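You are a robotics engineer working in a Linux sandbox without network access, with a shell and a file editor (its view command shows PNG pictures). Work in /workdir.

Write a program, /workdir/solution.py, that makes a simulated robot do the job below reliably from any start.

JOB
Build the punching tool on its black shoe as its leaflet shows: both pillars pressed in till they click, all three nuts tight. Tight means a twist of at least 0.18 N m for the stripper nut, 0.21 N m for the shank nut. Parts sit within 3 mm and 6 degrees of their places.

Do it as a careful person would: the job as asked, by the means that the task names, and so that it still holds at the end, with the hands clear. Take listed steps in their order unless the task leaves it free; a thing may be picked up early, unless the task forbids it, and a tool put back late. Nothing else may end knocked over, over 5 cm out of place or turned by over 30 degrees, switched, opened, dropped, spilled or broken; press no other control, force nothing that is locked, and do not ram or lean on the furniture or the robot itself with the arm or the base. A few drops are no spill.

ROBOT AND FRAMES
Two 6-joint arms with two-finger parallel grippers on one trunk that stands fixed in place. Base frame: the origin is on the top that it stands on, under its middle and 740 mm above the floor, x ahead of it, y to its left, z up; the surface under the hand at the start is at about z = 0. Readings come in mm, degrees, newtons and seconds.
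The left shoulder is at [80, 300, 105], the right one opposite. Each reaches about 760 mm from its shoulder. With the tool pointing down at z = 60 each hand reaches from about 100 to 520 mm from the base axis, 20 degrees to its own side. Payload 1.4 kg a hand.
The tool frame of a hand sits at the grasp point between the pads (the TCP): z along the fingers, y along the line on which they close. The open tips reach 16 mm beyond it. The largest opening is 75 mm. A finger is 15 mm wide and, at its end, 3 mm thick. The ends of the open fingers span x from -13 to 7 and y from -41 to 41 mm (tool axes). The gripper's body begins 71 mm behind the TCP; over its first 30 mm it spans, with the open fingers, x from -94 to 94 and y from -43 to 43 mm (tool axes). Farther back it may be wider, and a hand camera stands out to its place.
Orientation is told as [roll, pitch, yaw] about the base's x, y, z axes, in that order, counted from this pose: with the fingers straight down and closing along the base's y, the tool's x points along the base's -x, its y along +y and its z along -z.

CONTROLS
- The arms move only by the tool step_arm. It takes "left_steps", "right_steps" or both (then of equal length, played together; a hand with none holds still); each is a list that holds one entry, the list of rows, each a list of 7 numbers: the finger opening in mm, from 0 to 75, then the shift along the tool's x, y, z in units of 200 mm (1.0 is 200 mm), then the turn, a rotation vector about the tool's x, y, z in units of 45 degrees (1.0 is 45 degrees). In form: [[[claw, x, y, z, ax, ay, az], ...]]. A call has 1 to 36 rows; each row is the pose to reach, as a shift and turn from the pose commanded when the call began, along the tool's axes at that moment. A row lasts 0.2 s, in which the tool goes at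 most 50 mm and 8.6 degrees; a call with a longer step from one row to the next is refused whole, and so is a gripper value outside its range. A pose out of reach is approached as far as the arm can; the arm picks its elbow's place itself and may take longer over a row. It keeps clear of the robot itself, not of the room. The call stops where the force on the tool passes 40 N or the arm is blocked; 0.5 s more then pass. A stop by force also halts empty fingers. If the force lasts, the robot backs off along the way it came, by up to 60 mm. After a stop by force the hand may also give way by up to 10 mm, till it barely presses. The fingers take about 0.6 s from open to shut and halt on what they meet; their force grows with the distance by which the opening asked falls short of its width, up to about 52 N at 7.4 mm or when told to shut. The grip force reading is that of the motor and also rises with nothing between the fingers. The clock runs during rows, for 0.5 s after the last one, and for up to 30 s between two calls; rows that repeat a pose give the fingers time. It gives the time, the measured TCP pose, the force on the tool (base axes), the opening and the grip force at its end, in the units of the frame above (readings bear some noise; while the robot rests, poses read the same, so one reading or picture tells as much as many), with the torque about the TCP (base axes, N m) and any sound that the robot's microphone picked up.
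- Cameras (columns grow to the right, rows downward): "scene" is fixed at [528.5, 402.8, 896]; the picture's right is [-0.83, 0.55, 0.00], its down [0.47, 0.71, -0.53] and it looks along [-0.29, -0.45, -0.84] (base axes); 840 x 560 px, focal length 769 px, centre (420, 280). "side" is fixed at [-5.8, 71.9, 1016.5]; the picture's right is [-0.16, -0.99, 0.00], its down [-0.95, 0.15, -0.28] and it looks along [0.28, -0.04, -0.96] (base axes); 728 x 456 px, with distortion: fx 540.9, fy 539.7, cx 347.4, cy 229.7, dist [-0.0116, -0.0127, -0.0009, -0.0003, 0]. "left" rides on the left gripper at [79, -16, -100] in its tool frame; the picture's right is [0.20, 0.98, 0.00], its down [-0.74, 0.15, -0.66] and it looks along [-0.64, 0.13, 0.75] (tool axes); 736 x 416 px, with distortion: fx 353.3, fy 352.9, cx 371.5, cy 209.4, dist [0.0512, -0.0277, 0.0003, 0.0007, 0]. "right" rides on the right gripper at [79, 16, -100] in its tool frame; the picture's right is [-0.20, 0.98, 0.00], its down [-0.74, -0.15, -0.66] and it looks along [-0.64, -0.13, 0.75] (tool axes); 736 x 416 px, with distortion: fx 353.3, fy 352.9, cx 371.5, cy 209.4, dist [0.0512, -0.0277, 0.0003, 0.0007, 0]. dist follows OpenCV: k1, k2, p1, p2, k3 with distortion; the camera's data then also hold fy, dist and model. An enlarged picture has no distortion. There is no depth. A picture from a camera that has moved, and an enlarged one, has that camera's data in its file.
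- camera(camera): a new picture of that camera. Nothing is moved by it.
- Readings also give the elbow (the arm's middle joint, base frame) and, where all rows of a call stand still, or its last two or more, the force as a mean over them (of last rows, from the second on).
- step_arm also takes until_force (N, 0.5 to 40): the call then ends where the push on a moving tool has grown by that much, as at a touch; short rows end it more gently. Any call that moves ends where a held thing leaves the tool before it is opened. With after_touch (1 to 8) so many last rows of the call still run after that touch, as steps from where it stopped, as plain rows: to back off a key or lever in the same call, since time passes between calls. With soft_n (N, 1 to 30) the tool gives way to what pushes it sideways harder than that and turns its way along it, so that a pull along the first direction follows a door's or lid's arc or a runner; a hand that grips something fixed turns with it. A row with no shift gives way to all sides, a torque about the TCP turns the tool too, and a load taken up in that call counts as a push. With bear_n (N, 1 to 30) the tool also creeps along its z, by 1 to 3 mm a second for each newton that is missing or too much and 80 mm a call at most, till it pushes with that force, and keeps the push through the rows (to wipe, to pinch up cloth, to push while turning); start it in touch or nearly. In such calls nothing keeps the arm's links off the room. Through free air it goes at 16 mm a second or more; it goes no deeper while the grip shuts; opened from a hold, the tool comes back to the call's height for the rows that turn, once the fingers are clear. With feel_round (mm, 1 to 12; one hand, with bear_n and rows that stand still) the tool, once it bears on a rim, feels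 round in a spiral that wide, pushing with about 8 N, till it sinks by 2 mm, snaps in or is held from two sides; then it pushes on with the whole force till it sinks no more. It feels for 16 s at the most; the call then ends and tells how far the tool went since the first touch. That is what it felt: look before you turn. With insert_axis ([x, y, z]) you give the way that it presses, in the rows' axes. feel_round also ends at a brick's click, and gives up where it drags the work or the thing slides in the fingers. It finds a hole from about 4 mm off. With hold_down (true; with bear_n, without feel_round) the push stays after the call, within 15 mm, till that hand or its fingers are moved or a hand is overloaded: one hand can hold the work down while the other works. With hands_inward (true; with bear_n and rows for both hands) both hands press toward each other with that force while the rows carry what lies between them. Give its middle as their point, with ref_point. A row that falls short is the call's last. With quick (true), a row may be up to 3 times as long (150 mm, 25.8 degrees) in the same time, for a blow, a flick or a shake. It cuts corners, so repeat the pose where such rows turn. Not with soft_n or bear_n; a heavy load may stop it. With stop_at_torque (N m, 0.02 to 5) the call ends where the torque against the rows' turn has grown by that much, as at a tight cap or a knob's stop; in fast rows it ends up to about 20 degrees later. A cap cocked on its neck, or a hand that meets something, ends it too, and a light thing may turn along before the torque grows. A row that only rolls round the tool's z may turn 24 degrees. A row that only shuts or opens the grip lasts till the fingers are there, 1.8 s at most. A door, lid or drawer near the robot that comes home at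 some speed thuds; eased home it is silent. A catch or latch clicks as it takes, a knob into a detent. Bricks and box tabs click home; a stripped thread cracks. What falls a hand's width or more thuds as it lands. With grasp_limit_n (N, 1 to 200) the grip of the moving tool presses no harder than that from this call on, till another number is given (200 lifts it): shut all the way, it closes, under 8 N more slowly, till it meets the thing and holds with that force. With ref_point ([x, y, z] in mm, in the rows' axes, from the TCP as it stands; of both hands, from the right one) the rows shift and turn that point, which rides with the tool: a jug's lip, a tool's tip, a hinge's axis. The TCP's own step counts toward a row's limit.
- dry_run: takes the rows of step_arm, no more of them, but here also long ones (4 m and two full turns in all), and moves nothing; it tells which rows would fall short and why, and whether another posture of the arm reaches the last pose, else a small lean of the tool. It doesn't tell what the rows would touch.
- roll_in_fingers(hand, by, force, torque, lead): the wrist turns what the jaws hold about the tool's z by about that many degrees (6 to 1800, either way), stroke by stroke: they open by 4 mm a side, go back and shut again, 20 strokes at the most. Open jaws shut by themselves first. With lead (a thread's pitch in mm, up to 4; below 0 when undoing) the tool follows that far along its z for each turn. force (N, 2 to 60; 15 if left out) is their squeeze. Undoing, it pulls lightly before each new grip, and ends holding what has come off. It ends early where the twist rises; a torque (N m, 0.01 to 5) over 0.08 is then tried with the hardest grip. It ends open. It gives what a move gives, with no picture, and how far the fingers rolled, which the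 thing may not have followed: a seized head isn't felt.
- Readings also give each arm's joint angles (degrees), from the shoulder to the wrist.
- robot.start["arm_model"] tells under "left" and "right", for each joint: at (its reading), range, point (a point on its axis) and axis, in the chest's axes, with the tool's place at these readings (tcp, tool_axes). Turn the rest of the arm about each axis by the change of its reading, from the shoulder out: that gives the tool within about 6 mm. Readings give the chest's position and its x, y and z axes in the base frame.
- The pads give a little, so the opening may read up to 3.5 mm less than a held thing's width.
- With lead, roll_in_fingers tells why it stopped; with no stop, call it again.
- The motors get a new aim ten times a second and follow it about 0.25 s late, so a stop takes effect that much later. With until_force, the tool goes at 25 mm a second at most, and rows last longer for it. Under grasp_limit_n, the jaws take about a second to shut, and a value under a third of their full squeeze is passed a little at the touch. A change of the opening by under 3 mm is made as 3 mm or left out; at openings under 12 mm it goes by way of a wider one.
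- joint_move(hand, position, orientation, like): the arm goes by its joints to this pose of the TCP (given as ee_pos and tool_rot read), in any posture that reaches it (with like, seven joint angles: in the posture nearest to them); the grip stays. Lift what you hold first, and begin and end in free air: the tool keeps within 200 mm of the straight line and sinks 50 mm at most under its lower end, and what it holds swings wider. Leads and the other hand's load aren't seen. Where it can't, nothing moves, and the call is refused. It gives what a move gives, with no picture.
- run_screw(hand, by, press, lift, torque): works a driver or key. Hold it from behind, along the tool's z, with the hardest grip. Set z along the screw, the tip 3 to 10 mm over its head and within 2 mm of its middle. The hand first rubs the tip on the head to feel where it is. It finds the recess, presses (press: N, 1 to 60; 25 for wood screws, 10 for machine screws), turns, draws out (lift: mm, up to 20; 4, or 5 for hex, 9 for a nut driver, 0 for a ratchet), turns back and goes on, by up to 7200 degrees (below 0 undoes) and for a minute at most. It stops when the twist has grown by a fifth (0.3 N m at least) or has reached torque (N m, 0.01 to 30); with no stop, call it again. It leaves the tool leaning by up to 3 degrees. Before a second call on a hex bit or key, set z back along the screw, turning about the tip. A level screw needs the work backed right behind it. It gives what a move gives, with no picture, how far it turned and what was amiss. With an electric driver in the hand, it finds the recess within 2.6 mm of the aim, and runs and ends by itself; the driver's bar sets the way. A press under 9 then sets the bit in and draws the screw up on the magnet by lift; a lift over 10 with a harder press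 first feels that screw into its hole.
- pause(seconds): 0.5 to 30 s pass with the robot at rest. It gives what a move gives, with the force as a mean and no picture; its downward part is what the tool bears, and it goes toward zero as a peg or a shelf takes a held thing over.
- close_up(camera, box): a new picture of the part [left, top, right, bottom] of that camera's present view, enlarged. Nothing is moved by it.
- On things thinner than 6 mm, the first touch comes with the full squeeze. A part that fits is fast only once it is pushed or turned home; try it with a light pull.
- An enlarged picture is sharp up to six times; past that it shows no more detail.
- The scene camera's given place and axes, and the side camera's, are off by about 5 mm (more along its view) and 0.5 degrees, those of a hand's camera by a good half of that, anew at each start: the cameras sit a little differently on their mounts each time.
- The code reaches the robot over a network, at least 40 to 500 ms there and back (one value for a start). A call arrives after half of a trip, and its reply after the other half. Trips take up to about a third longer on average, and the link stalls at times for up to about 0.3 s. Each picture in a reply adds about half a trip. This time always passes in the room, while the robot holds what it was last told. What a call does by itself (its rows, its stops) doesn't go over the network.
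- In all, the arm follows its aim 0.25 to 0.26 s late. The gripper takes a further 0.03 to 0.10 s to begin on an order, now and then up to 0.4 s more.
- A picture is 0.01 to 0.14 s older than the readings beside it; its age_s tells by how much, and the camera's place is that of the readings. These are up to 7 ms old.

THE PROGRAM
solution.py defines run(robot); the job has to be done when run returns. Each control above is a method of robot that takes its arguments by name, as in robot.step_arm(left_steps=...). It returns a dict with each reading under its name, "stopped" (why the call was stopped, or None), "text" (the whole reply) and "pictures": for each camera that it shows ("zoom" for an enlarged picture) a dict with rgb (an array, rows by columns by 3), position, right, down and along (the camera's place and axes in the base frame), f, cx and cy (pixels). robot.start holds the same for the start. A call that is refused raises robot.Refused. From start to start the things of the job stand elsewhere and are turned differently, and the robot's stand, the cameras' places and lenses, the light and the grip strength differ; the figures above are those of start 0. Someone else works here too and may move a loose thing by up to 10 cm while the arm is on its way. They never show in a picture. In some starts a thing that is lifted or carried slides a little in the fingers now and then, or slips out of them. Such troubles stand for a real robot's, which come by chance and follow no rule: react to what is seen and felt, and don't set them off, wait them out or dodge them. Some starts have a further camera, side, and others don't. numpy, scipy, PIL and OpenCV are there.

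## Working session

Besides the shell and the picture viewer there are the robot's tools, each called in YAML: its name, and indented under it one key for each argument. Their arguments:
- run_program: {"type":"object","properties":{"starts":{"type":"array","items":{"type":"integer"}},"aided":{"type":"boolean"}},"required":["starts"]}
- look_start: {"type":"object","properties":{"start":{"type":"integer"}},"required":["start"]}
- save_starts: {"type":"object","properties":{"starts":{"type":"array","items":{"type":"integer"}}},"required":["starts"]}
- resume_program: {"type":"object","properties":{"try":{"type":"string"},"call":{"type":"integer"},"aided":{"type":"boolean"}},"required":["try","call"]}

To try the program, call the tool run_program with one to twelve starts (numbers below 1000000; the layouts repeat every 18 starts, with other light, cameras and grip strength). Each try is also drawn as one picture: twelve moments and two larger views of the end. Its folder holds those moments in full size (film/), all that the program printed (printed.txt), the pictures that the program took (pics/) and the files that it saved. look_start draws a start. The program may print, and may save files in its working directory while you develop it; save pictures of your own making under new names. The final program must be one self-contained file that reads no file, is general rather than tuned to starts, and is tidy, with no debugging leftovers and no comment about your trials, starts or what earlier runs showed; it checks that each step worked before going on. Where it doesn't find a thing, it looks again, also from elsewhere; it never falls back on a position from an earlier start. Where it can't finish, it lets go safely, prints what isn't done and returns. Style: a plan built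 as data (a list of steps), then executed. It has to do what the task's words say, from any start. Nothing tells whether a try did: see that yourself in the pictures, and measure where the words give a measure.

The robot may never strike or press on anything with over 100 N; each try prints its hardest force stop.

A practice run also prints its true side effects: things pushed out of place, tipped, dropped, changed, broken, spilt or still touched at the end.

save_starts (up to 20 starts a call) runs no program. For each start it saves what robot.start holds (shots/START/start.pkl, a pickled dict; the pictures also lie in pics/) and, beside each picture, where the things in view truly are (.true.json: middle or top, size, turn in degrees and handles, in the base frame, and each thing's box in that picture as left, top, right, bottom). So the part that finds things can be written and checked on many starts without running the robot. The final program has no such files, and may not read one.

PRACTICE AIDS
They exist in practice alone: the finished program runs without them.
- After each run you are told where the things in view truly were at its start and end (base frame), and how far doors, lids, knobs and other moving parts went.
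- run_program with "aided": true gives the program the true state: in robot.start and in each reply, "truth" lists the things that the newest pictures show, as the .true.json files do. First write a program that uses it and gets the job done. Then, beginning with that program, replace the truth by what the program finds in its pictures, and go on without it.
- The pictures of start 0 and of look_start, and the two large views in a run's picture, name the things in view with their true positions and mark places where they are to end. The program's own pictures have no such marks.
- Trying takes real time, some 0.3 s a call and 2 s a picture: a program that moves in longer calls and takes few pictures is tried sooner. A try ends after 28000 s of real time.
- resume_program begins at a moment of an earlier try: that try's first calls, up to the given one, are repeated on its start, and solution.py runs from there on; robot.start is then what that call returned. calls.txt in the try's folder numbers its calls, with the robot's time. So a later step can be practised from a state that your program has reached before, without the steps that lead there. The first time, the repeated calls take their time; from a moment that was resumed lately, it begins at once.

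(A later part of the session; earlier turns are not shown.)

```bash
cd /workdir; wc -l src/*.py; cat src/j_skills.py
```

```text
  158 src/a_geom.py
  111 src/b_shape.py
  130 src/c_parts.py
  212 src/d_view.py
  228 src/e_arm.py
   96 src/f_room.py
  310 src/g_cell.py
  221 src/gs_survey.py
   70 src/h_grasp.py
   81 src/i_route.py
  279 src/j_skills.py
  116 src/k_plan.py
 2012 total


# ---------------------------------------------------------------- taking parts and setting them down

def best_tool(cell, arm, grasp, thing, pose, rise, carried, inertia=.5):
    """The tool pose and opening for a grasp of a thing at this pose; inertia favours the arm's present posture."""
    options = Options(arm, [grasp], pose, cell.all_but(thing), rise, carried)
    detour = np.nan_to_num(abs(joints_for(arm.base, options.tools[0]) - arm.joints).max(1))
    best = np.argmin(options.cost[0] + inertia * detour)
    if not np.isfinite(options.cost[0, best]):
        raise NoWay(f'the {arm.name} hand has no room to hold the {thing.kind.name}')
    return options.tools[0, best], options.opening[0, best]


def check_hold(arm, view):
    """Measures how the part lies in the fingers: as it was gripped, or else where it has slid to."""
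    thing, hold = arm.held, arm.gripped
    middle = hold[:3, :3] @ thing.kind.middle + hold[:3, 3]
    sighting = Sighting(view, thing.kind.shape, (), lambda x: inv(arm.mount) @ about(middle, x) @ hold)
    x, _ = fit([sighting], np.zeros(6), [2, 1, .7, .008, .008, .015], 4)
    support = sighting.support
    slid, _ = fit([sighting], np.zeros(6), [8, 1, 8, .008, .15, .015], 16, WIDE)
    if sighting.support > support + .15:
        x, support, arm.gripped = slid, sighting.support, about(middle, slid) @ hold
        arm.grasp = copy.copy(arm.grasp)
        arm.grasp.hand = inv(arm.gripped)
    if support < .4:
        raise Trouble(f'the {thing.kind.name} is not seen in the fingers')
    arm.hold = about(middle, x) @ hold
    thing.pose = arm.tool @ arm.hold


def reach_for(cell, arm, thing, grasp):
    """Brings the open fingers round a part and gives the tool's pose, or None if the part was not quite there."""
    cell.park(cell.other(arm))
    tool, opening = best_tool(cell, arm, grasp, thing, levelled(thing), APPROACH, False)
    cell.travel(arm, joints_for(arm.base, backed_off(tool, APPROACH)), opening)
    expected = thing.middle
    if not cell.look_at(arm, thing, 12):
        if not inspect(cell, thing):
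            cell.lose(thing)
        return None
    if norm(thing.middle - expected) > 8:
        return None
    fingers = carry(tool, hand_balls(arm.name, round(opening))[:, :3])
    for other in cell.loose() + cell.all_of(RACK):
        if other is not thing and gaps(fingers, 0., [other]).min() < 14:
            cell.look_at(arm, other, 6, SURE)
    tool, opening = best_tool(cell, arm, grasp, thing, levelled(thing), APPROACH, False, inertia=20)
    tool = thing.pose @ inv(levelled(thing)) @ tool
    way = joints_for(arm.base, np.array([backed_off(tool, rise) for rise in (42, 30, 20, 10, 0)]))
    if not abs(way[0] - arm.joints).max() < 12 * DEG or np.isnan(way).any():
        return None
    arm.follow(way, 10, opening)
    return tool


def take(cell, arm, thing, grasp):
    """Picks a part up. Tells False, with the hand empty, if the grasp has to be planned anew."""
    try:
        tool = reach_for(cell, arm, thing, grasp)
    except NoWay:
        return False
    if tool is None:
        return False
    arm.grip(0, grasp_limit_n=200)
    if abs(arm.width + 1 - grasp.width) > 3.5:
        raise Trouble(f'the fingers missed the {thing.kind.name}')
    thing.pose, thing.propped = tool @ inv(grasp.hand), False
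    arm.held, arm.grasp = thing, grasp
    arm.hold = arm.gripped = inv(arm.tool) @ thing.pose
    arm.draw_off(shift(z=APPROACH - 8) @ arm.tool, 15)
    check_hold(arm, cell.snap(arm, thing.corners, 8))
    return True


def lined_up(arm, tool, target):
    """The tool pose near this one that brings the held part onto the target's axis."""
    part = tool @ arm.hold
    if arm.held.kind.round:
        target = pose_of((swing(part[:3, 2], target[:3, 2]) @ part)[:3, :3], target[:3, 3])
    elif target[:3, 0] @ part[:3, 0] < 0:
        target = target @ turn('z', np.pi)
    return target @ inv(arm.hold)


def sink(arm, force, way, **options):
    """Lets the hand go straight down by up to way mm, pressing with this force."""
    down = (arm.tool[:3, :3].T @ -UP).tolist()
    return arm.play(np.tile(arm.aim, (int(np.clip(5 + way / 2.4, 5, 36)), 1)),
                    bear_n=force, insert_axis=down, **options)


def let_go(arm, rise):
    arm.held = None
    arm.grip(min(arm.width + 10, 75))
    arm.reset_aim()
    arm.draw_off(backed_off(arm.tool, rise), 10)


@replanning
def bring_over(cell, arm, rests):
    """Carries the held part to just above the easiest of these resting poses, and gives that one."""
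    thing = arm.held
    rest = min(rests, key=lambda rest: Options(arm, [arm.grasp], rest, cell.all_but(thing), 30, True).best[0])
    tool = lined_up(arm, best_tool(cell, arm, arm.grasp, thing, rest, 30, True)[0], rest)
    cell.travel(arm, joints_for(arm.base, shift(z=30) @ tool))
    with contextlib.suppress(Trouble):
        check_hold(arm, cell.snap(arm, thing.corners, 8))
    arm.vet(arm.aims_for(arm.line_to(lined_up(arm, tool, rest)), 10))
    arm.slide(shift(z=5) @ lined_up(arm, tool, rest), 10)
    return rest


def set_down(cell, arm, rests):
    """Lays or stands the held part on the table."""
    thing, rest = arm.held, bring_over(cell, arm, rests)
    sink(arm, 3, 6)
    let_go(arm, APPROACH)
    thing.pose = rest
    if not cell.look_at(arm, thing, 12) and not inspect(cell, thing):
        cell.lose(thing)


@replanning
def insert(cell, arm, seat, lead_in):
    """Sets the held part on its seat, which it begins to enter lead_in mm higher."""
    thing, shoe = arm.held, cell.shoe
    tool = best_tool(cell, arm, arm.grasp, thing, shoe.pose @ seat, lead_in + HOVER, True)[0]

    def over(rise):
        return lined_up(arm, tool, shoe.pose @ shift(z=rise) @ seat)

    def height():
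        return (inv(shoe.pose @ seat) @ thing.pose)[2, 3]

    def miss():
        step = step_of(inv(lined_up(arm, arm.tool, shoe.pose @ shift(z=height()) @ seat) @ arm.hold) @ thing.pose)
        return norm(step[:2]) + abs(step[5]) * thing.kind.size[0] / 3

    cell.travel(arm, joints_for(arm.base, over(lead_in + HOVER)))
    arm.vet(arm.aims_for(arm.line_to(over(-2)), 10))
    for _ in range(3):
        for rise in (HOVER - 6, 3):
            view = cell.snap(arm, np.vstack([shoe.corners, thing.corners]), 6)
            check_hold(arm, view)
            cell.find_shoe(view)
            arm.slide(over(lead_in + rise), 5)
        for rise in (2, 3, 2, 3):
            if miss() > 1:
                arm.slide(over(lead_in + rise), 5)
        for force in (4, 6, 8):
            sink(arm, force, height(), grasp_limit_n=200 if force < 5 else 14)
            if height() < thing.kind.drop + min(4, lead_in / 3):
                let_go(arm, APPROACH)
                thing.seat, thing.pose = seat, shoe.pose @ seat
                return
            if height() > lead_in - 2.5:
                break
        arm.reset_aim()
        arm.grip(0, grasp_limit_n=200)
        arm.draw_off(shift(z=lead_in + HOVER - height()) @ arm.tool, 8)
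    raise Trouble(f'the {thing.kind.name} does not go onto its seat')


# ---------------------------------------------------------------- pressing and screwing

@replanning
def press_home(cell, pillar):
    """Presses on a pillar's top with the shut fingers till it clicks."""
    pushes = [Grasp(PILLAR, PILLAR.size[2], 0, 0, tilt * DEG) for tilt in (0, -12, 12)]
    for push in pushes:
        push.hand = push.hand @ shift(x=4 * np.sign(push.tilt))
    arm, push = min(itertools.product(cell.arms, pushes), key=lambda pair: 12 * abs(pair[1].tilt) + Options(
        pair[0], pair[1:], pillar.pose, cell.all_but(pillar), HOVER, True).best[0])
    cell.park(cell.other(arm))
    touch = inv(cell.shoe.pose) @ best_tool(cell, arm, push, pillar, pillar.pose, HOVER, True)[0]
    cell.travel(arm, joints_for(arm.base, shift(z=HOVER) @ cell.shoe.pose @ touch), 0)
    cell.find_shoe(cell.snap(arm, np.vstack([cell.shoe.corners, pillar.corners]), 6))
    arm.vet(arm.aims_for(arm.line_to(shift(z=-8) @ cell.shoe.pose @ touch), 10))
    arm.slide(shift(z=3) @ cell.shoe.pose @ touch, 6)
    arm.heard = ''
    for force in (8, 14, 20, 25, 30, 30):
        sink(arm, force, 6)
        if 'snap' in arm.heard:
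            break
    arm.play(joints_for(arm.base, shift(z=np.linspace(4, force, 4)) @ forward(arm.base, arm.aim)))
    arm.reset_aim()
    arm.draw_off(shift(z=HOVER) @ cell.shoe.pose @ touch, 10)
    if 'snap' not in arm.heard:
        raise Trouble('the pillar does not click')


def widest_sweep(cell, nut, opening):
    """The arm and the lean of its hand that turn the nut farthest in one stroke, and the spins, clockwise."""
    spins, ways = np.arange(360, -360, -5) * DEG, []
    for arm, tilt in itertools.product(cell.arms, np.array([0, -10, 10, -20, 20]) * DEG):
        hand = Grasp(nut.kind, nut.kind.knurl + 5, 0, 5, tilt).hand
        tools = nut.pose @ turn('z', spins) @ hand
        q = joints_for(arm.base, np.array([shift(z=-8) @ tools, shift(z=4) @ tools, shift(z=HOVER) @ tools]))
        free = (arm.spare(q) > [[2 * DEG], [2 * DEG], [0]]).all(0)
        if free.any():
            centres, radii = body_balls(arm, q[1, free], opening)
            free[free] = gaps(centres, radii, cell.all_but(nut)).min(1) > 2
        runs = np.split(np.arange(len(spins)), np.flatnonzero(np.diff(free)) + 1)
        ways += [(np.ptp(spins[run]) - 3 * abs(tilt), arm, hand, spins[run])
                 for run in runs if free[run[0]] and len(run) > 12]
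    if not ways:
        raise NoWay(f'no hand can turn the {nut.kind.name}')
    return max(ways, key=lambda way: way[0])[1:]


class Screwing:
    """A hand that turns a nut about the nut's own axis, stroke by stroke."""

    def __init__(self, cell, nut, seat, pitch):
        self.cell, self.nut, self.seat, self.pitch = cell, nut, seat, pitch
        self.wide = nut.kind.size[0] + 16
        self.arm, self.hand, self.spins = widest_sweep(cell, nut, self.wide)

    def tools(self, spins, drop=0.):
        return (self.cell.shoe.pose @ self.nut.seat @ shift(z=-np.linspace(0, drop, len(spins)))
                @ turn('z', spins) @ self.hand)

    def go_in(self):
        cell, arm = self.cell, self.arm
        cell.park(cell.other(arm))
        cell.travel(arm, joints_for(arm.base, shift(z=HOVER) @ self.tools(self.spins)[0]), self.wide)
        cell.find_shoe(cell.snap(arm, np.vstack([cell.shoe.corners, self.nut.corners]), 6))
        sweep = self.tools(self.spins)
        arm.vet(arm.aims_for(joints_for(arm.base, np.vstack([sweep, shift(z=-7) @ sweep[::-1]])), 20))
        arm.slide(sweep[0], 8)

    def shut(self, force):
        self.arm.grip(0, grasp_limit_n=force)
        if abs(self.arm.width + 2 - self.nut.kind.size[0]) > 3.5:
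            raise Trouble(f'the fingers missed the {self.nut.kind.name}')

    def go_back(self):
        arm = self.arm
        arm.grip(self.wide)
        path = joints_for(arm.base, self.tools(self.spins))
        arm.play(arm.aims_for(path[np.argmin(abs(path - arm.joints).max(1))::-1], 20, 22 * DEG), quick=True)

    def run(self):
        """One quick stroke with a light grip. Tells whether the nut held against it."""
        arm, nut = self.arm, self.nut
        self.shut(25)
        drop = min(self.pitch * np.ptp(self.spins) / (2 * np.pi), nut.seat[2, 3] - self.seat[2, 3])
        aims = arm.aims_for(joints_for(arm.base, self.tools(self.spins, drop)), 40, 16 * DEG)
        held = 'torque' in (arm.play(aims, stop_at_torque=.15, quick=True)['stopped'] or '')
        nut.seat = shift(z=-drop * (not held)) @ nut.seat
        self.go_back()
        return held

    def wring(self, torque):
        """Turns in small steps with the full grip. Tells whether the twist passed the torque by a margin."""
        arm, twists = self.arm, [0.]
        self.shut(200)
        for tool in self.tools(self.spins[0] - np.arange(1, 20) * 3 * DEG):
            aim = arm.aims_for([joints_for(arm.base, tool)], 40)[-1]
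            twists.append(arm.play([aim, aim])[arm.name + '_ft_torque'][2])
            if min(twists[-2:]) > torque + .14:
                break
        self.go_back()
        return np.minimum(twists[1:], twists[:-1]).max() > torque + .09


@replanning
def screw_down(cell, nut, seat, pitch, torque):
    """Runs a nut down its thread to this seat and tightens it by the torque."""
    hand = Screwing(cell, nut, seat, pitch)
    hand.go_in()
    turns = (nut.seat[2, 3] - seat[2, 3]) / pitch + 3
    tight = any(hand.run() and hand.wring(torque) for _ in range(int(turns * 2 * np.pi / np.ptp(hand.spins)) + 1))
    hand.arm.draw_off(shift(z=HOVER + 5) @ hand.arm.tool, 10)
    if not tight:
        raise Trouble(f'the {nut.kind.name} does not get tight')
    nut.seat, nut.pose = seat, cell.shoe.pose @ seat
```

```bash
cd /workdir; cat src/k_plan.py src/g_cell.py
```

```text
# ---------------------------------------------------------------- the steps of the job

def mount(cell, kind, seats, lead_in):
    """Brings a loose part of this kind to a seat that is still free; it begins to enter lead_in mm above it."""
    taken = [thing.seat[:2, 3] for thing in cell.fitted() if thing.kind is kind]
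    seats = [seat for seat in seats if not any(np.allclose(seat[:2, 3], place) for place in taken)]
    for _ in range(14):
        find_parts(cell)
        leg = next_leg(cell, [thing for thing in cell.loose() if thing.kind is kind], seats, lead_in)
        arm, thing = leg.arm, leg.thing
        if not take(cell, arm, thing, leg.grasp):
            continue
        if leg.end.seat is None:
            set_down(cell, arm, [leg.end.pose])
            continue
        insert(cell, arm, leg.end.seat, lead_in)
        look = functools.partial(cell.check_seat, thing=thing, lead_in=lead_in, doubts=[])
        if not look(arm) and not inspect(cell, thing, look, tries=3):
            cell.lose(thing)
        elif thing.seat is not None:
            return
    raise Trouble(f'the {kind.name} does not get to its seat')


def not_yet_fast(cell, kind):
    return next(thing for thing in cell.fitted() if thing.kind is kind and not thing.fast)


def tighten(cell, kind, height, pitch, torque):
    nut = not_yet_fast(cell, kind)
    screw_down(cell, nut, shift(*nut.seat[:2, 3], height), pitch, torque)
    nut.fast = True


def click_in(cell, height):
    pillar = not_yet_fast(cell, PILLAR)
    press_home(cell, pillar)
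    pillar.seat, pillar.fast = shift(*pillar.seat[:2, 3], height), True
    pillar.pose = cell.shoe.pose @ pillar.seat


def clear_hands(cell):
    for arm in cell.arms:
        cell.park(arm)


def recover(cell):
    """Gets both hands free and empty after a step has gone wrong."""
    for arm in cell.arms:
        arm.reset_aim()
        if arm.held and arm.width < arm.grasp.width - 7:
            cell.lose(arm.held)
            arm.held = None
        if not arm.held and 3 < arm.width < 65 and arm.opening < 3:
            arm.grip(arm.width + 10)
        cell.retreat(arm)
        if arm.held:
            set_down(cell, arm, free_rests(cell, arm.held))
    clear_hands(cell)
    if cell.shoe_in_doubt:
        find_shoe_again(cell)


Step = collections.namedtuple('Step', 'what action arguments', defaults=[()])
STUDS = [shift(0, sign * STUD_Y, 50) for sign in (-1, 1)]
BORES = [shift(sign * BORE_X, 0, 6) for sign in (-1, 1)]
COLLARS = [shift(sign * BORE_X, 0, 24) for sign in (-1, 1)]

PLAN = [
    Step('find the shoe', get_bearings),
    Step('find the parts', find_parts),
    Step('set the die into the shoe', mount, (DIE, [shift(z=10)], 10)),
    Step('lay the stripper bar on the studs', mount, (BAR, [shift(z=34) @ turn('z', np.pi / 2)], 21)),
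    Step('put on the first stripper nut', mount, (NUT, STUDS, 5)),
    Step('tighten the first stripper nut', tighten, (NUT, 44, 1., .18)),
    Step('put on the second stripper nut', mount, (NUT, STUDS, 5)),
    Step('tighten the second stripper nut', tighten, (NUT, 44, 1., .18)),
    Step('stand the first pillar in its bore', mount, (PILLAR, BORES, 14)),
    Step('press the first pillar till it clicks', click_in, (5,)),
    Step('stand the second pillar in its bore', mount, (PILLAR, BORES, 14)),
    Step('press the second pillar till it clicks', click_in, (5,)),
    Step('slip the first spring over its pillar', mount, (SPRING, COLLARS, 80)),
    Step('slip the second spring over its pillar', mount, (SPRING, COLLARS, 80)),
    Step('slide the punch plate onto the pillars', mount, (PLATE, [shift(z=68)], 36)),
    Step('drop the punch through the plate', mount, (PUNCH, [shift(z=39)], 55)),
    Step('put on the shank nut', mount, (SHANK, [shift(z=91)], 13)),
    Step('tighten the shank nut', tighten, (SHANK, 85, 1.5, .21)),
    Step('take the hands clear', clear_hands),
]
ATTEMPTS = 5


def carry_out(cell, step):
    """Tries a step, and again after putting right what went wrong. Tells whether it got done."""
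    for attempt in range(ATTEMPTS):
        try:
            if attempt:
                recover(cell)
            step.action(cell, *step.arguments)
            return True
        except (Trouble, cell.robot.Refused) as trouble:
            print(f'{step.what}: {trouble}')
    return False


def run(robot):
    cell = Cell(robot)
    for done, step in enumerate(PLAN):
        if not carry_out(cell, step):
            with contextlib.suppress(Trouble, robot.Refused):
                recover(cell)
            print('Not done:', '; '.join(step.what for step in PLAN[done:]))
            return
    print('The punching tool is built.')


# ---------------------------------------------------------------- the work place: moving and looking

SEEN, SURE = .42, .54  # the share of its edges that a picture has to bear out for a known thing, and for a new one
PARKED = {'left': np.array([20, -45, 115, 70, 0, 0]) * DEG, 'right': np.array([-20, -45, 115, 70, 0, 0]) * DEG}


def about(point, step):
    """A step of six numbers along the base's axes, turning about a point."""
    return shift(*point) @ nudge(step) @ shift(*-point)


def backed_off(tool, rise):
    """Where the hand waits before it goes in to a grasp: above it, and back along its fingers."""
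    return shift(z=.4 * rise) @ tool @ shift(z=-.6 * rise)


def on_table(stance, x, y, yaw):
    return shift(x, y) @ turn('z', yaw) @ stance


def levelled(thing):
    """The pose nearest to the thing's own in which it rests on the table."""
    if thing.propped:
        return thing.pose
    stance = min(thing.kind.stances, key=lambda stance: abs(stance[2, 2] - thing.pose[2, 2]))
    heading = thing.pose[:3, 0 if abs(stance[2, 2]) > .9 else 2]
    pose = on_table(stance, 0, 0, np.arctan2(heading[1], heading[0]))
    return shift(*(thing.middle - Thing(thing.kind, pose).middle)[:2]) @ pose


def ways_to_rest(thing, sway):
    """Poses that a thing may truly be in, turned by up to sway, each with the point that it is propped about.

    A part on its side may lie end for end, and a long one may have one end propped up on a neighbour.
    """
    kind, pose = thing.kind, levelled(Thing(thing.kind, thing.pose))
    middle = Thing(kind, pose).middle
    steps = int(sway * kind.size.max() / 5) * (not (thing.upright and kind.round))
    yaws = np.linspace(-sway, sway, 2 * steps + 1) * (steps > 0)
    if thing.upright:
        pose = levelled(thing)
        return [(about(middle, [0, 0, 0, 0, 0, yaw]) @ pose, thing.middle if thing.propped else None) for yaw in yaws]
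    ways = []
    for yaw in np.r_[yaws, yaws + np.pi]:
        flat = about(middle, [0, 0, 0, 0, 0, yaw]) @ pose
        ways.append((flat, None))
        for sign in (-1, 1) if kind.size[2] > 60 else ():
            end = middle + sign * flat[:3, 2] * kind.size[2] / 2
            ways.append((about(end, np.r_[0, 0, 0, .22 * sign * np.cross(UP, flat[:3, 2])]) @ flat, end))
    return ways


class Cell:
    """The robot and what is known of the things round it."""

    def __init__(self, robot):
        self.robot, self.rng = robot, np.random.default_rng(0)
        self.arms = [Arm(robot, name) for name in SHOULDERS]
        self.cameras = [FixedCamera(robot, name) for name in ('side', 'scene') if name in robot.start['pictures']]
        self.anchor = None  # the shoe's place, as a mean over many views
        self.things = [Thing(POLE, np.eye(4))] + [Thing(FOOT, shift(*at[:2])) for at in SHOULDERS.values()]
        self.shoe_in_doubt = False
        self.last_seen = None  # where the part that has gone missing was
        self.fences = {SIDE_FENCE: shift(y=-490), BACKDROP: shift(x=400), UNSEEN: np.eye(4)}  # the arms keep out

    def all_of(self, kind):
        return [thing for thing in self.things if thing.kind is kind]

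    def fitted(self):
        return [thing for thing in self.things if thing.seat is not None]

    def loose(self):
        return [thing for thing in self.things if thing.kind.grips and thing.seat is None]

    def all_but(self, thing):
        fences = [Thing(kind, pose) for kind, pose in self.fences.items()]
        return [other for other in self.things if other is not thing] + fences

    def lose(self, thing):
        """Forgets a part that is not where it was thought to be, so that it is looked for."""
        self.things.remove(thing)
        self.last_seen = thing.middle

    @property
    def shoe(self):
        return self.all_of(SHOE)[0]

    def other(self, arm):
        return self.arms[arm is self.arms[0]]

    def move_thing(self, thing, pose):
        """Sets a thing's pose; what is fitted on the shoe goes along with it."""
        thing.pose = pose
        for part in self.fitted() if thing.kind is SHOE else ():
            part.pose = pose @ part.seat

    # ------------------------------------------------------------ moving

    def room(self, arm, opening):
        """Gives a function that tells for joint angles how far the arm is from everything, its ends too."""
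        things = self.all_but(arm.held)
        load = arm.held and (arm.held.kind, arm.hold)
        other = self.other(arm)
        far, far_radii = body_balls(other, other.joints, 75)
        far, far_radii = far[far_radii > 12], far_radii[far_radii > 12]

        def room(q):
            centres, radii = body_balls(arm, q, opening, load)
            gap = np.minimum(gaps(centres, radii, things), centres[..., 2] - radii).min(-1)
            big = radii > 8
            apart = norm(centres[..., big, None, :] - far, axis=-1) - radii[big, None] - far_radii
            return np.min([gap, apart.min((-1, -2)) - 15, 3 * arm.spare(q) / DEG], 0)
        return room

    def travel(self, arm, goal, opening=None):
        """Takes the arm through free air to these joint angles."""
        opening = arm.opening if opening is None else opening
        room = self.room(arm, arm.width if arm.held else max(opening, arm.width))
        for _ in range(8):
            if not arm.spare(goal) > 0:
                break
            with contextlib.suppress(Barred):
                return arm.follow(find_way(arm, goal, room, self.rng), 30. if arm.held else 42., opening)
        raise Barred(f'the {arm.name} arm cannot get to where it is needed')

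    def retreat(self, arm):
        """Draws the hand straight out from between things."""
        for _ in range(5):
            if self.room(arm, arm.width)(arm.joints[None])[0] < 10 and arm.tool[2, 3] < 200:
                arm.draw_off(shift(z=20) @ arm.tool if arm.held else backed_off(arm.tool, 25), 10)

    def park(self, arm):
        if abs(arm.joints - PARKED[arm.name]).max() > 5 * DEG:
            arm.barred = arm.barred[norm(arm.barred - PARKED[arm.name], axis=1) > 8 * DEG]
            self.travel(arm, PARKED[arm.name])

    # ------------------------------------------------------------ looking

    def snap(self, camera, points=None, margin=0.):
        """A close-up of the points, or the whole view, from an arm's camera or from a fixed one."""
        box = [0, 0, *camera.lens.size.tolist()]
        if points is not None:
            box = camera.lens.box_round(carry(inv(camera.eye), points), margin)
        view = View(self.robot.close_up(camera=camera.name, box=box)['pictures']['zoom'])
        camera.locate(view)
        view.screens = [screen for arm in self.arms for screen in arm.screens(view.pose)]
        return view

    def screens(self, view, thing):
        """The other things that may hide a part of this one."""
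        eye, back = view.pose[:3, 3], inv(view.pose)
        way = unit(thing.middle - eye)
        return [(other.kind.shape, back @ other.pose, .5) for other in self.things if other is not thing
                and norm(np.cross(other.middle - eye, way)) < (norm(other.kind.size) + norm(thing.kind.size)) / 2]

    def match(self, views, thing, spread, search, pose=None, pivot=None):
        """Fits a thing (the shoe with all that is on it) to the views: its pose, covariance and support."""
        pose = thing.pose if pose is None else pose
        pivot, sightings = Thing(thing.kind, pose).middle if pivot is None else pivot, []
        group = [(thing, pose)] + [(part, pose @ part.seat) for part in self.fitted() if thing.kind is SHOE]
        for view, (part, at) in itertools.product(views, group):
            sightings.append(Sighting(view, part.kind.shape, self.screens(view, part),
                                      lambda x, at=at, back=inv(view.pose): back @ about(pivot, x) @ at))
        reaches = NARROW if max(search, spread[2]) < 7 else WIDE if search else (16., 12., 9., *WIDE)
        x, covariance = fit(sightings, np.zeros(6), spread, search, reaches)
        support = sum(s.support * s.count for s in sightings) / max(sum(s.count for s in sightings), 30)
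        return about(pivot, x) @ pose, covariance, support

    def settle(self, view, thing, doubt):
        """Fits a resting thing, known within doubt mm, from its few likeliest poses: support, pose and propped."""
        back, screens, starts, fits = inv(view.pose), self.screens(view, thing), [], []
        steps = np.arange(-doubt, doubt + .1, 1.5)
        slides = np.stack(np.meshgrid(steps, steps, 0.), -1).reshape(-1, 3)
        scale = max(2, round(1.3 * view.f / norm(thing.middle - view.pose[:3, 3])))
        for pose, pivot in ways_to_rest(thing, doubt / 50):
            _, points, normals = view.outline(thing.kind.shape, back @ pose, screens)
            pixels = view.project(points[::2] + (slides @ back[:3, :3].T)[:, None])
            scores = view.edge_score(pixels, normals[::2], scale).sum(1) / (len(points) + 40)
            starts += [(scores[k], slides[k], pose, pivot) for k in np.argsort(-scores)[:3]]
        starts.sort(key=lambda start: -start[0])
        level = [start for start in starts if start[3] is None]
        for _, slide, pose, pivot in level[:5] + [start for start in starts if start[3] is not None][:4]:
            propped = pivot is not None
            spread = [3, 3, 4 if propped and thing.upright else .8, *[.07 if propped else .012] * 2, .05]
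            pose, _, support = self.match([view], thing, spread, 0, shift(*slide) @ pose,
                                          pivot + slide if propped else None)
            raised = Thing(thing.kind, pose).middle[2] - Thing(thing.kind, levelled(Thing(thing.kind, pose))).middle[2]
            fits.append((support - .08 * propped, pose, propped and raised > 4))
        return max(fits, key=lambda fit: fit[0])

    def look_at(self, arm, thing, doubt, enough=SEEN):
        """Measures anew where a thing rests, which is known within doubt mm. Tells whether it is there."""
        support, pose, propped = self.settle(self.snap(arm, thing.corners, doubt + 4), thing, doubt)
        others = [other for other in self.loose() if other is not thing and other.kind is not PUNCH]
        there = support > enough and not Thing(thing.kind, pose).overlaps(others)
        if there:
            thing.propped = propped
            self.move_thing(thing, pose)
        return there

    def find_shoe(self, view):
        """Measures the shoe as this hand sees it now; the arm's errors make that differ a little from its anchor."""
        self.move_thing(self.shoe, self.anchor)
        pose = self.anchor
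        for search in (6, 0):
            pose, covariance, support = self.match([view], self.shoe, [4, 4, 4, .02, .02, .02], search, pose)
        if support < SEEN:
            self.shoe_in_doubt = True
            raise Trouble('the shoe is not where it was')
        self.move_thing(self.shoe, pose)
        if np.trace(covariance[:3, :3]) < .2:
            self.anchor = self.anchor @ nudge(step_of(inv(self.anchor) @ pose) * [.3, .3, 0, 0, 0, .3])

    def check_seat(self, arm, thing, lead_in, doubts):
        """Tells whether it is now sure that a part is on its seat, or stuck above it and so loose again.

        One view may mistake the height, so doubts collects how high it seemed to be stuck, and seen from where.
        """
        view = self.snap(arm, np.vstack([self.shoe.corners, thing.corners]), 6)
        self.find_shoe(view)
        fits = [self.match([view], thing, [.7, .7, 2, .015, .015, .015], 0, shift(z=rise) @ thing.pose)
                for rise in range(0, lead_in + 6, 4)]
        rises = [pose[2, 3] - thing.pose[2, 3] for pose, _, _ in fits]
        best = np.argmax([support - .15 * (rise > 3.5) for (_, _, support), rise in zip(fits, rises)])
        pose, _, support = fits[best]
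        if support < SEEN or rises[best] < 3.5:
            return support > SEEN
        sight = thing.middle - view.pose[:3, 3]
        if any(abs(rise - rises[best]) < 5 and angle_between(sight, other) > 20 * DEG for rise, other in doubts):
            thing.pose, thing.seat, thing.propped = pose, None, True
        doubts.append((rises[best], sight))
        return thing.seat is None

    def lookouts(self, arm, suits):
        """Joint angles, well clear of everything, at which the pose of the hand's camera suits."""
        q = self.rng.uniform(JOINT_LOW + 7 * DEG, JOINT_HIGH - 7 * DEG, (60000, 6)) * [.4, 1, 1, 1, .7, 1]
        q[:, 0] += -25 * DEG if arm.name == 'left' else 25 * DEG
        tools = forward(arm.base, q)
        keep = (tools[:, 2, 3] > 100) & (tools[:, 2, 2] < -.2) & (joint_room(q) > 6 * DEG)
        q = q[keep][suits(tools[keep] @ arm.mount)][:500]
        return q[self.room(arm, arm.width)(q) > 22] if len(q) else q

    def viewpoints(self, arm, thing, near, far):
        """Joint angles at which the hand's camera has a thing in plain view, from near to far mm away."""
        def suits(cameras):
            sight = thing.middle - cameras[:, :3, 3]
            ahead = np.einsum('nij,ni->nj', cameras[:, :3, :3], unit(sight))
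            return ((near < norm(sight, axis=1)) & (norm(sight, axis=1) < far) & (unit(sight)[:, 2] < -.6)
                    & (ahead[:, 2] > .85) & (abs(ahead[:, 1] + .27) < .12))
        return self.lookouts(arm, suits)

    # ------------------------------------------------------------ calibrating

    def calibrate_mount(self, arm):
        """Finds where the hand's camera truly sits, from the outlines of the fingers."""
        view = self.snap(arm)
        view.screens = []
        fingers = copy.copy(hand_shape(arm.width))
        fingers.hulls = []
        sighting = Sighting(view, fingers, (), lambda x: inv(arm.given_mount @ nudge(x)))
        x, _ = fit([sighting], np.zeros(6), [3, 3, 3, .005, .005, .005], search=9)
        arm.mount = arm.given_mount @ nudge(x)
        return sighting.support

    def calibrate(self, arm, records, count=7):
        """Looks at the shoe from several sides and works out the errors of the arm's readings."""
        choices = self.viewpoints(arm, self.shoe, 190, 310)
        choices = choices[np.argsort(forward(arm.base, choices)[:, 2, 2])[:max(2 * count, len(choices) * 2 // 3)]]
        taken = [choices[np.argmin(norm(choices - arm.joints, axis=1))]]
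        while len(taken) < count:
            taken.append(choices[np.argmax(norm((choices[:, None] - taken) * [2, 1, 1, 1.5, 1.5, .7], axis=2).min(1))])
        known = len(records)
        while taken:
            try:
                self.travel(arm, taken.pop(int(np.argmin(abs(np.array(taken) - arm.joints).max(1)))))
            except NoWay:
                continue
            doubt = 40. if len(records) - known < 2 else 18.
            view = self.snap(arm, self.shoe.corners, doubt)
            pose, covariance, support = self.match([view], self.shoe, [doubt] * 3 + [.06] * 3, doubt)
            if support > .5:
                frame = inv(view.pose) @ shift(*Thing(SHOE, pose).middle)
                records.append((arm, arm.motors + arm.slack, inv(view.pose) @ pose, frame, covariance))
                self.solve_errors(records)
        if len(records) - known < count - 2:
            raise Trouble(f'the {arm.name} hand does not see the shoe')

    def solve_errors(self, records):
        """The errors of both arms and the shoe's place that explain the recorded sightings best."""
        def misses(x):
            shoe = on_table(SHOE.standing, *x[30:])
            out = [(x[:30] - np.tile(ERROR_USUAL, 2)) / np.tile(ERROR_SPREAD, 2), (x[30:] - start[30:]) / [15, 15, .1]]
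            for arm, motors, seen, frame, covariance in records:
                errors = x[:15] if arm is self.arms[0] else x[15:30]
                camera = forward(arm.base_for(errors), motors + arm.error(motors, errors)) @ arm.mount
                miss = step_of(inv(frame) @ inv(camera) @ shoe @ inv(seen) @ frame)
                out.append(np.linalg.solve(np.linalg.cholesky(covariance + np.diag([.3, .3, .3, 8e-6, 8e-6, 8e-6])), miss))
            return np.concatenate(out)

        pose = self.shoe.pose
        start = np.r_[self.arms[0].errors, self.arms[1].errors, pose[:2, 3], np.arctan2(pose[1, 0], pose[0, 0])]
        x = least_squares(misses, start, loss='soft_l1', f_scale=2., x_scale='jac', max_nfev=12).x
        self.arms[0].errors, self.arms[1].errors = x[:15], x[15:30]
        self.anchor = on_table(SHOE.standing, *x[30:])
        self.move_thing(self.shoe, self.anchor)
        for foot, arm in zip(self.all_of(FOOT), self.arms):
            foot.pose = shift(*arm.base[:2, 3])
        return misses(x)
```

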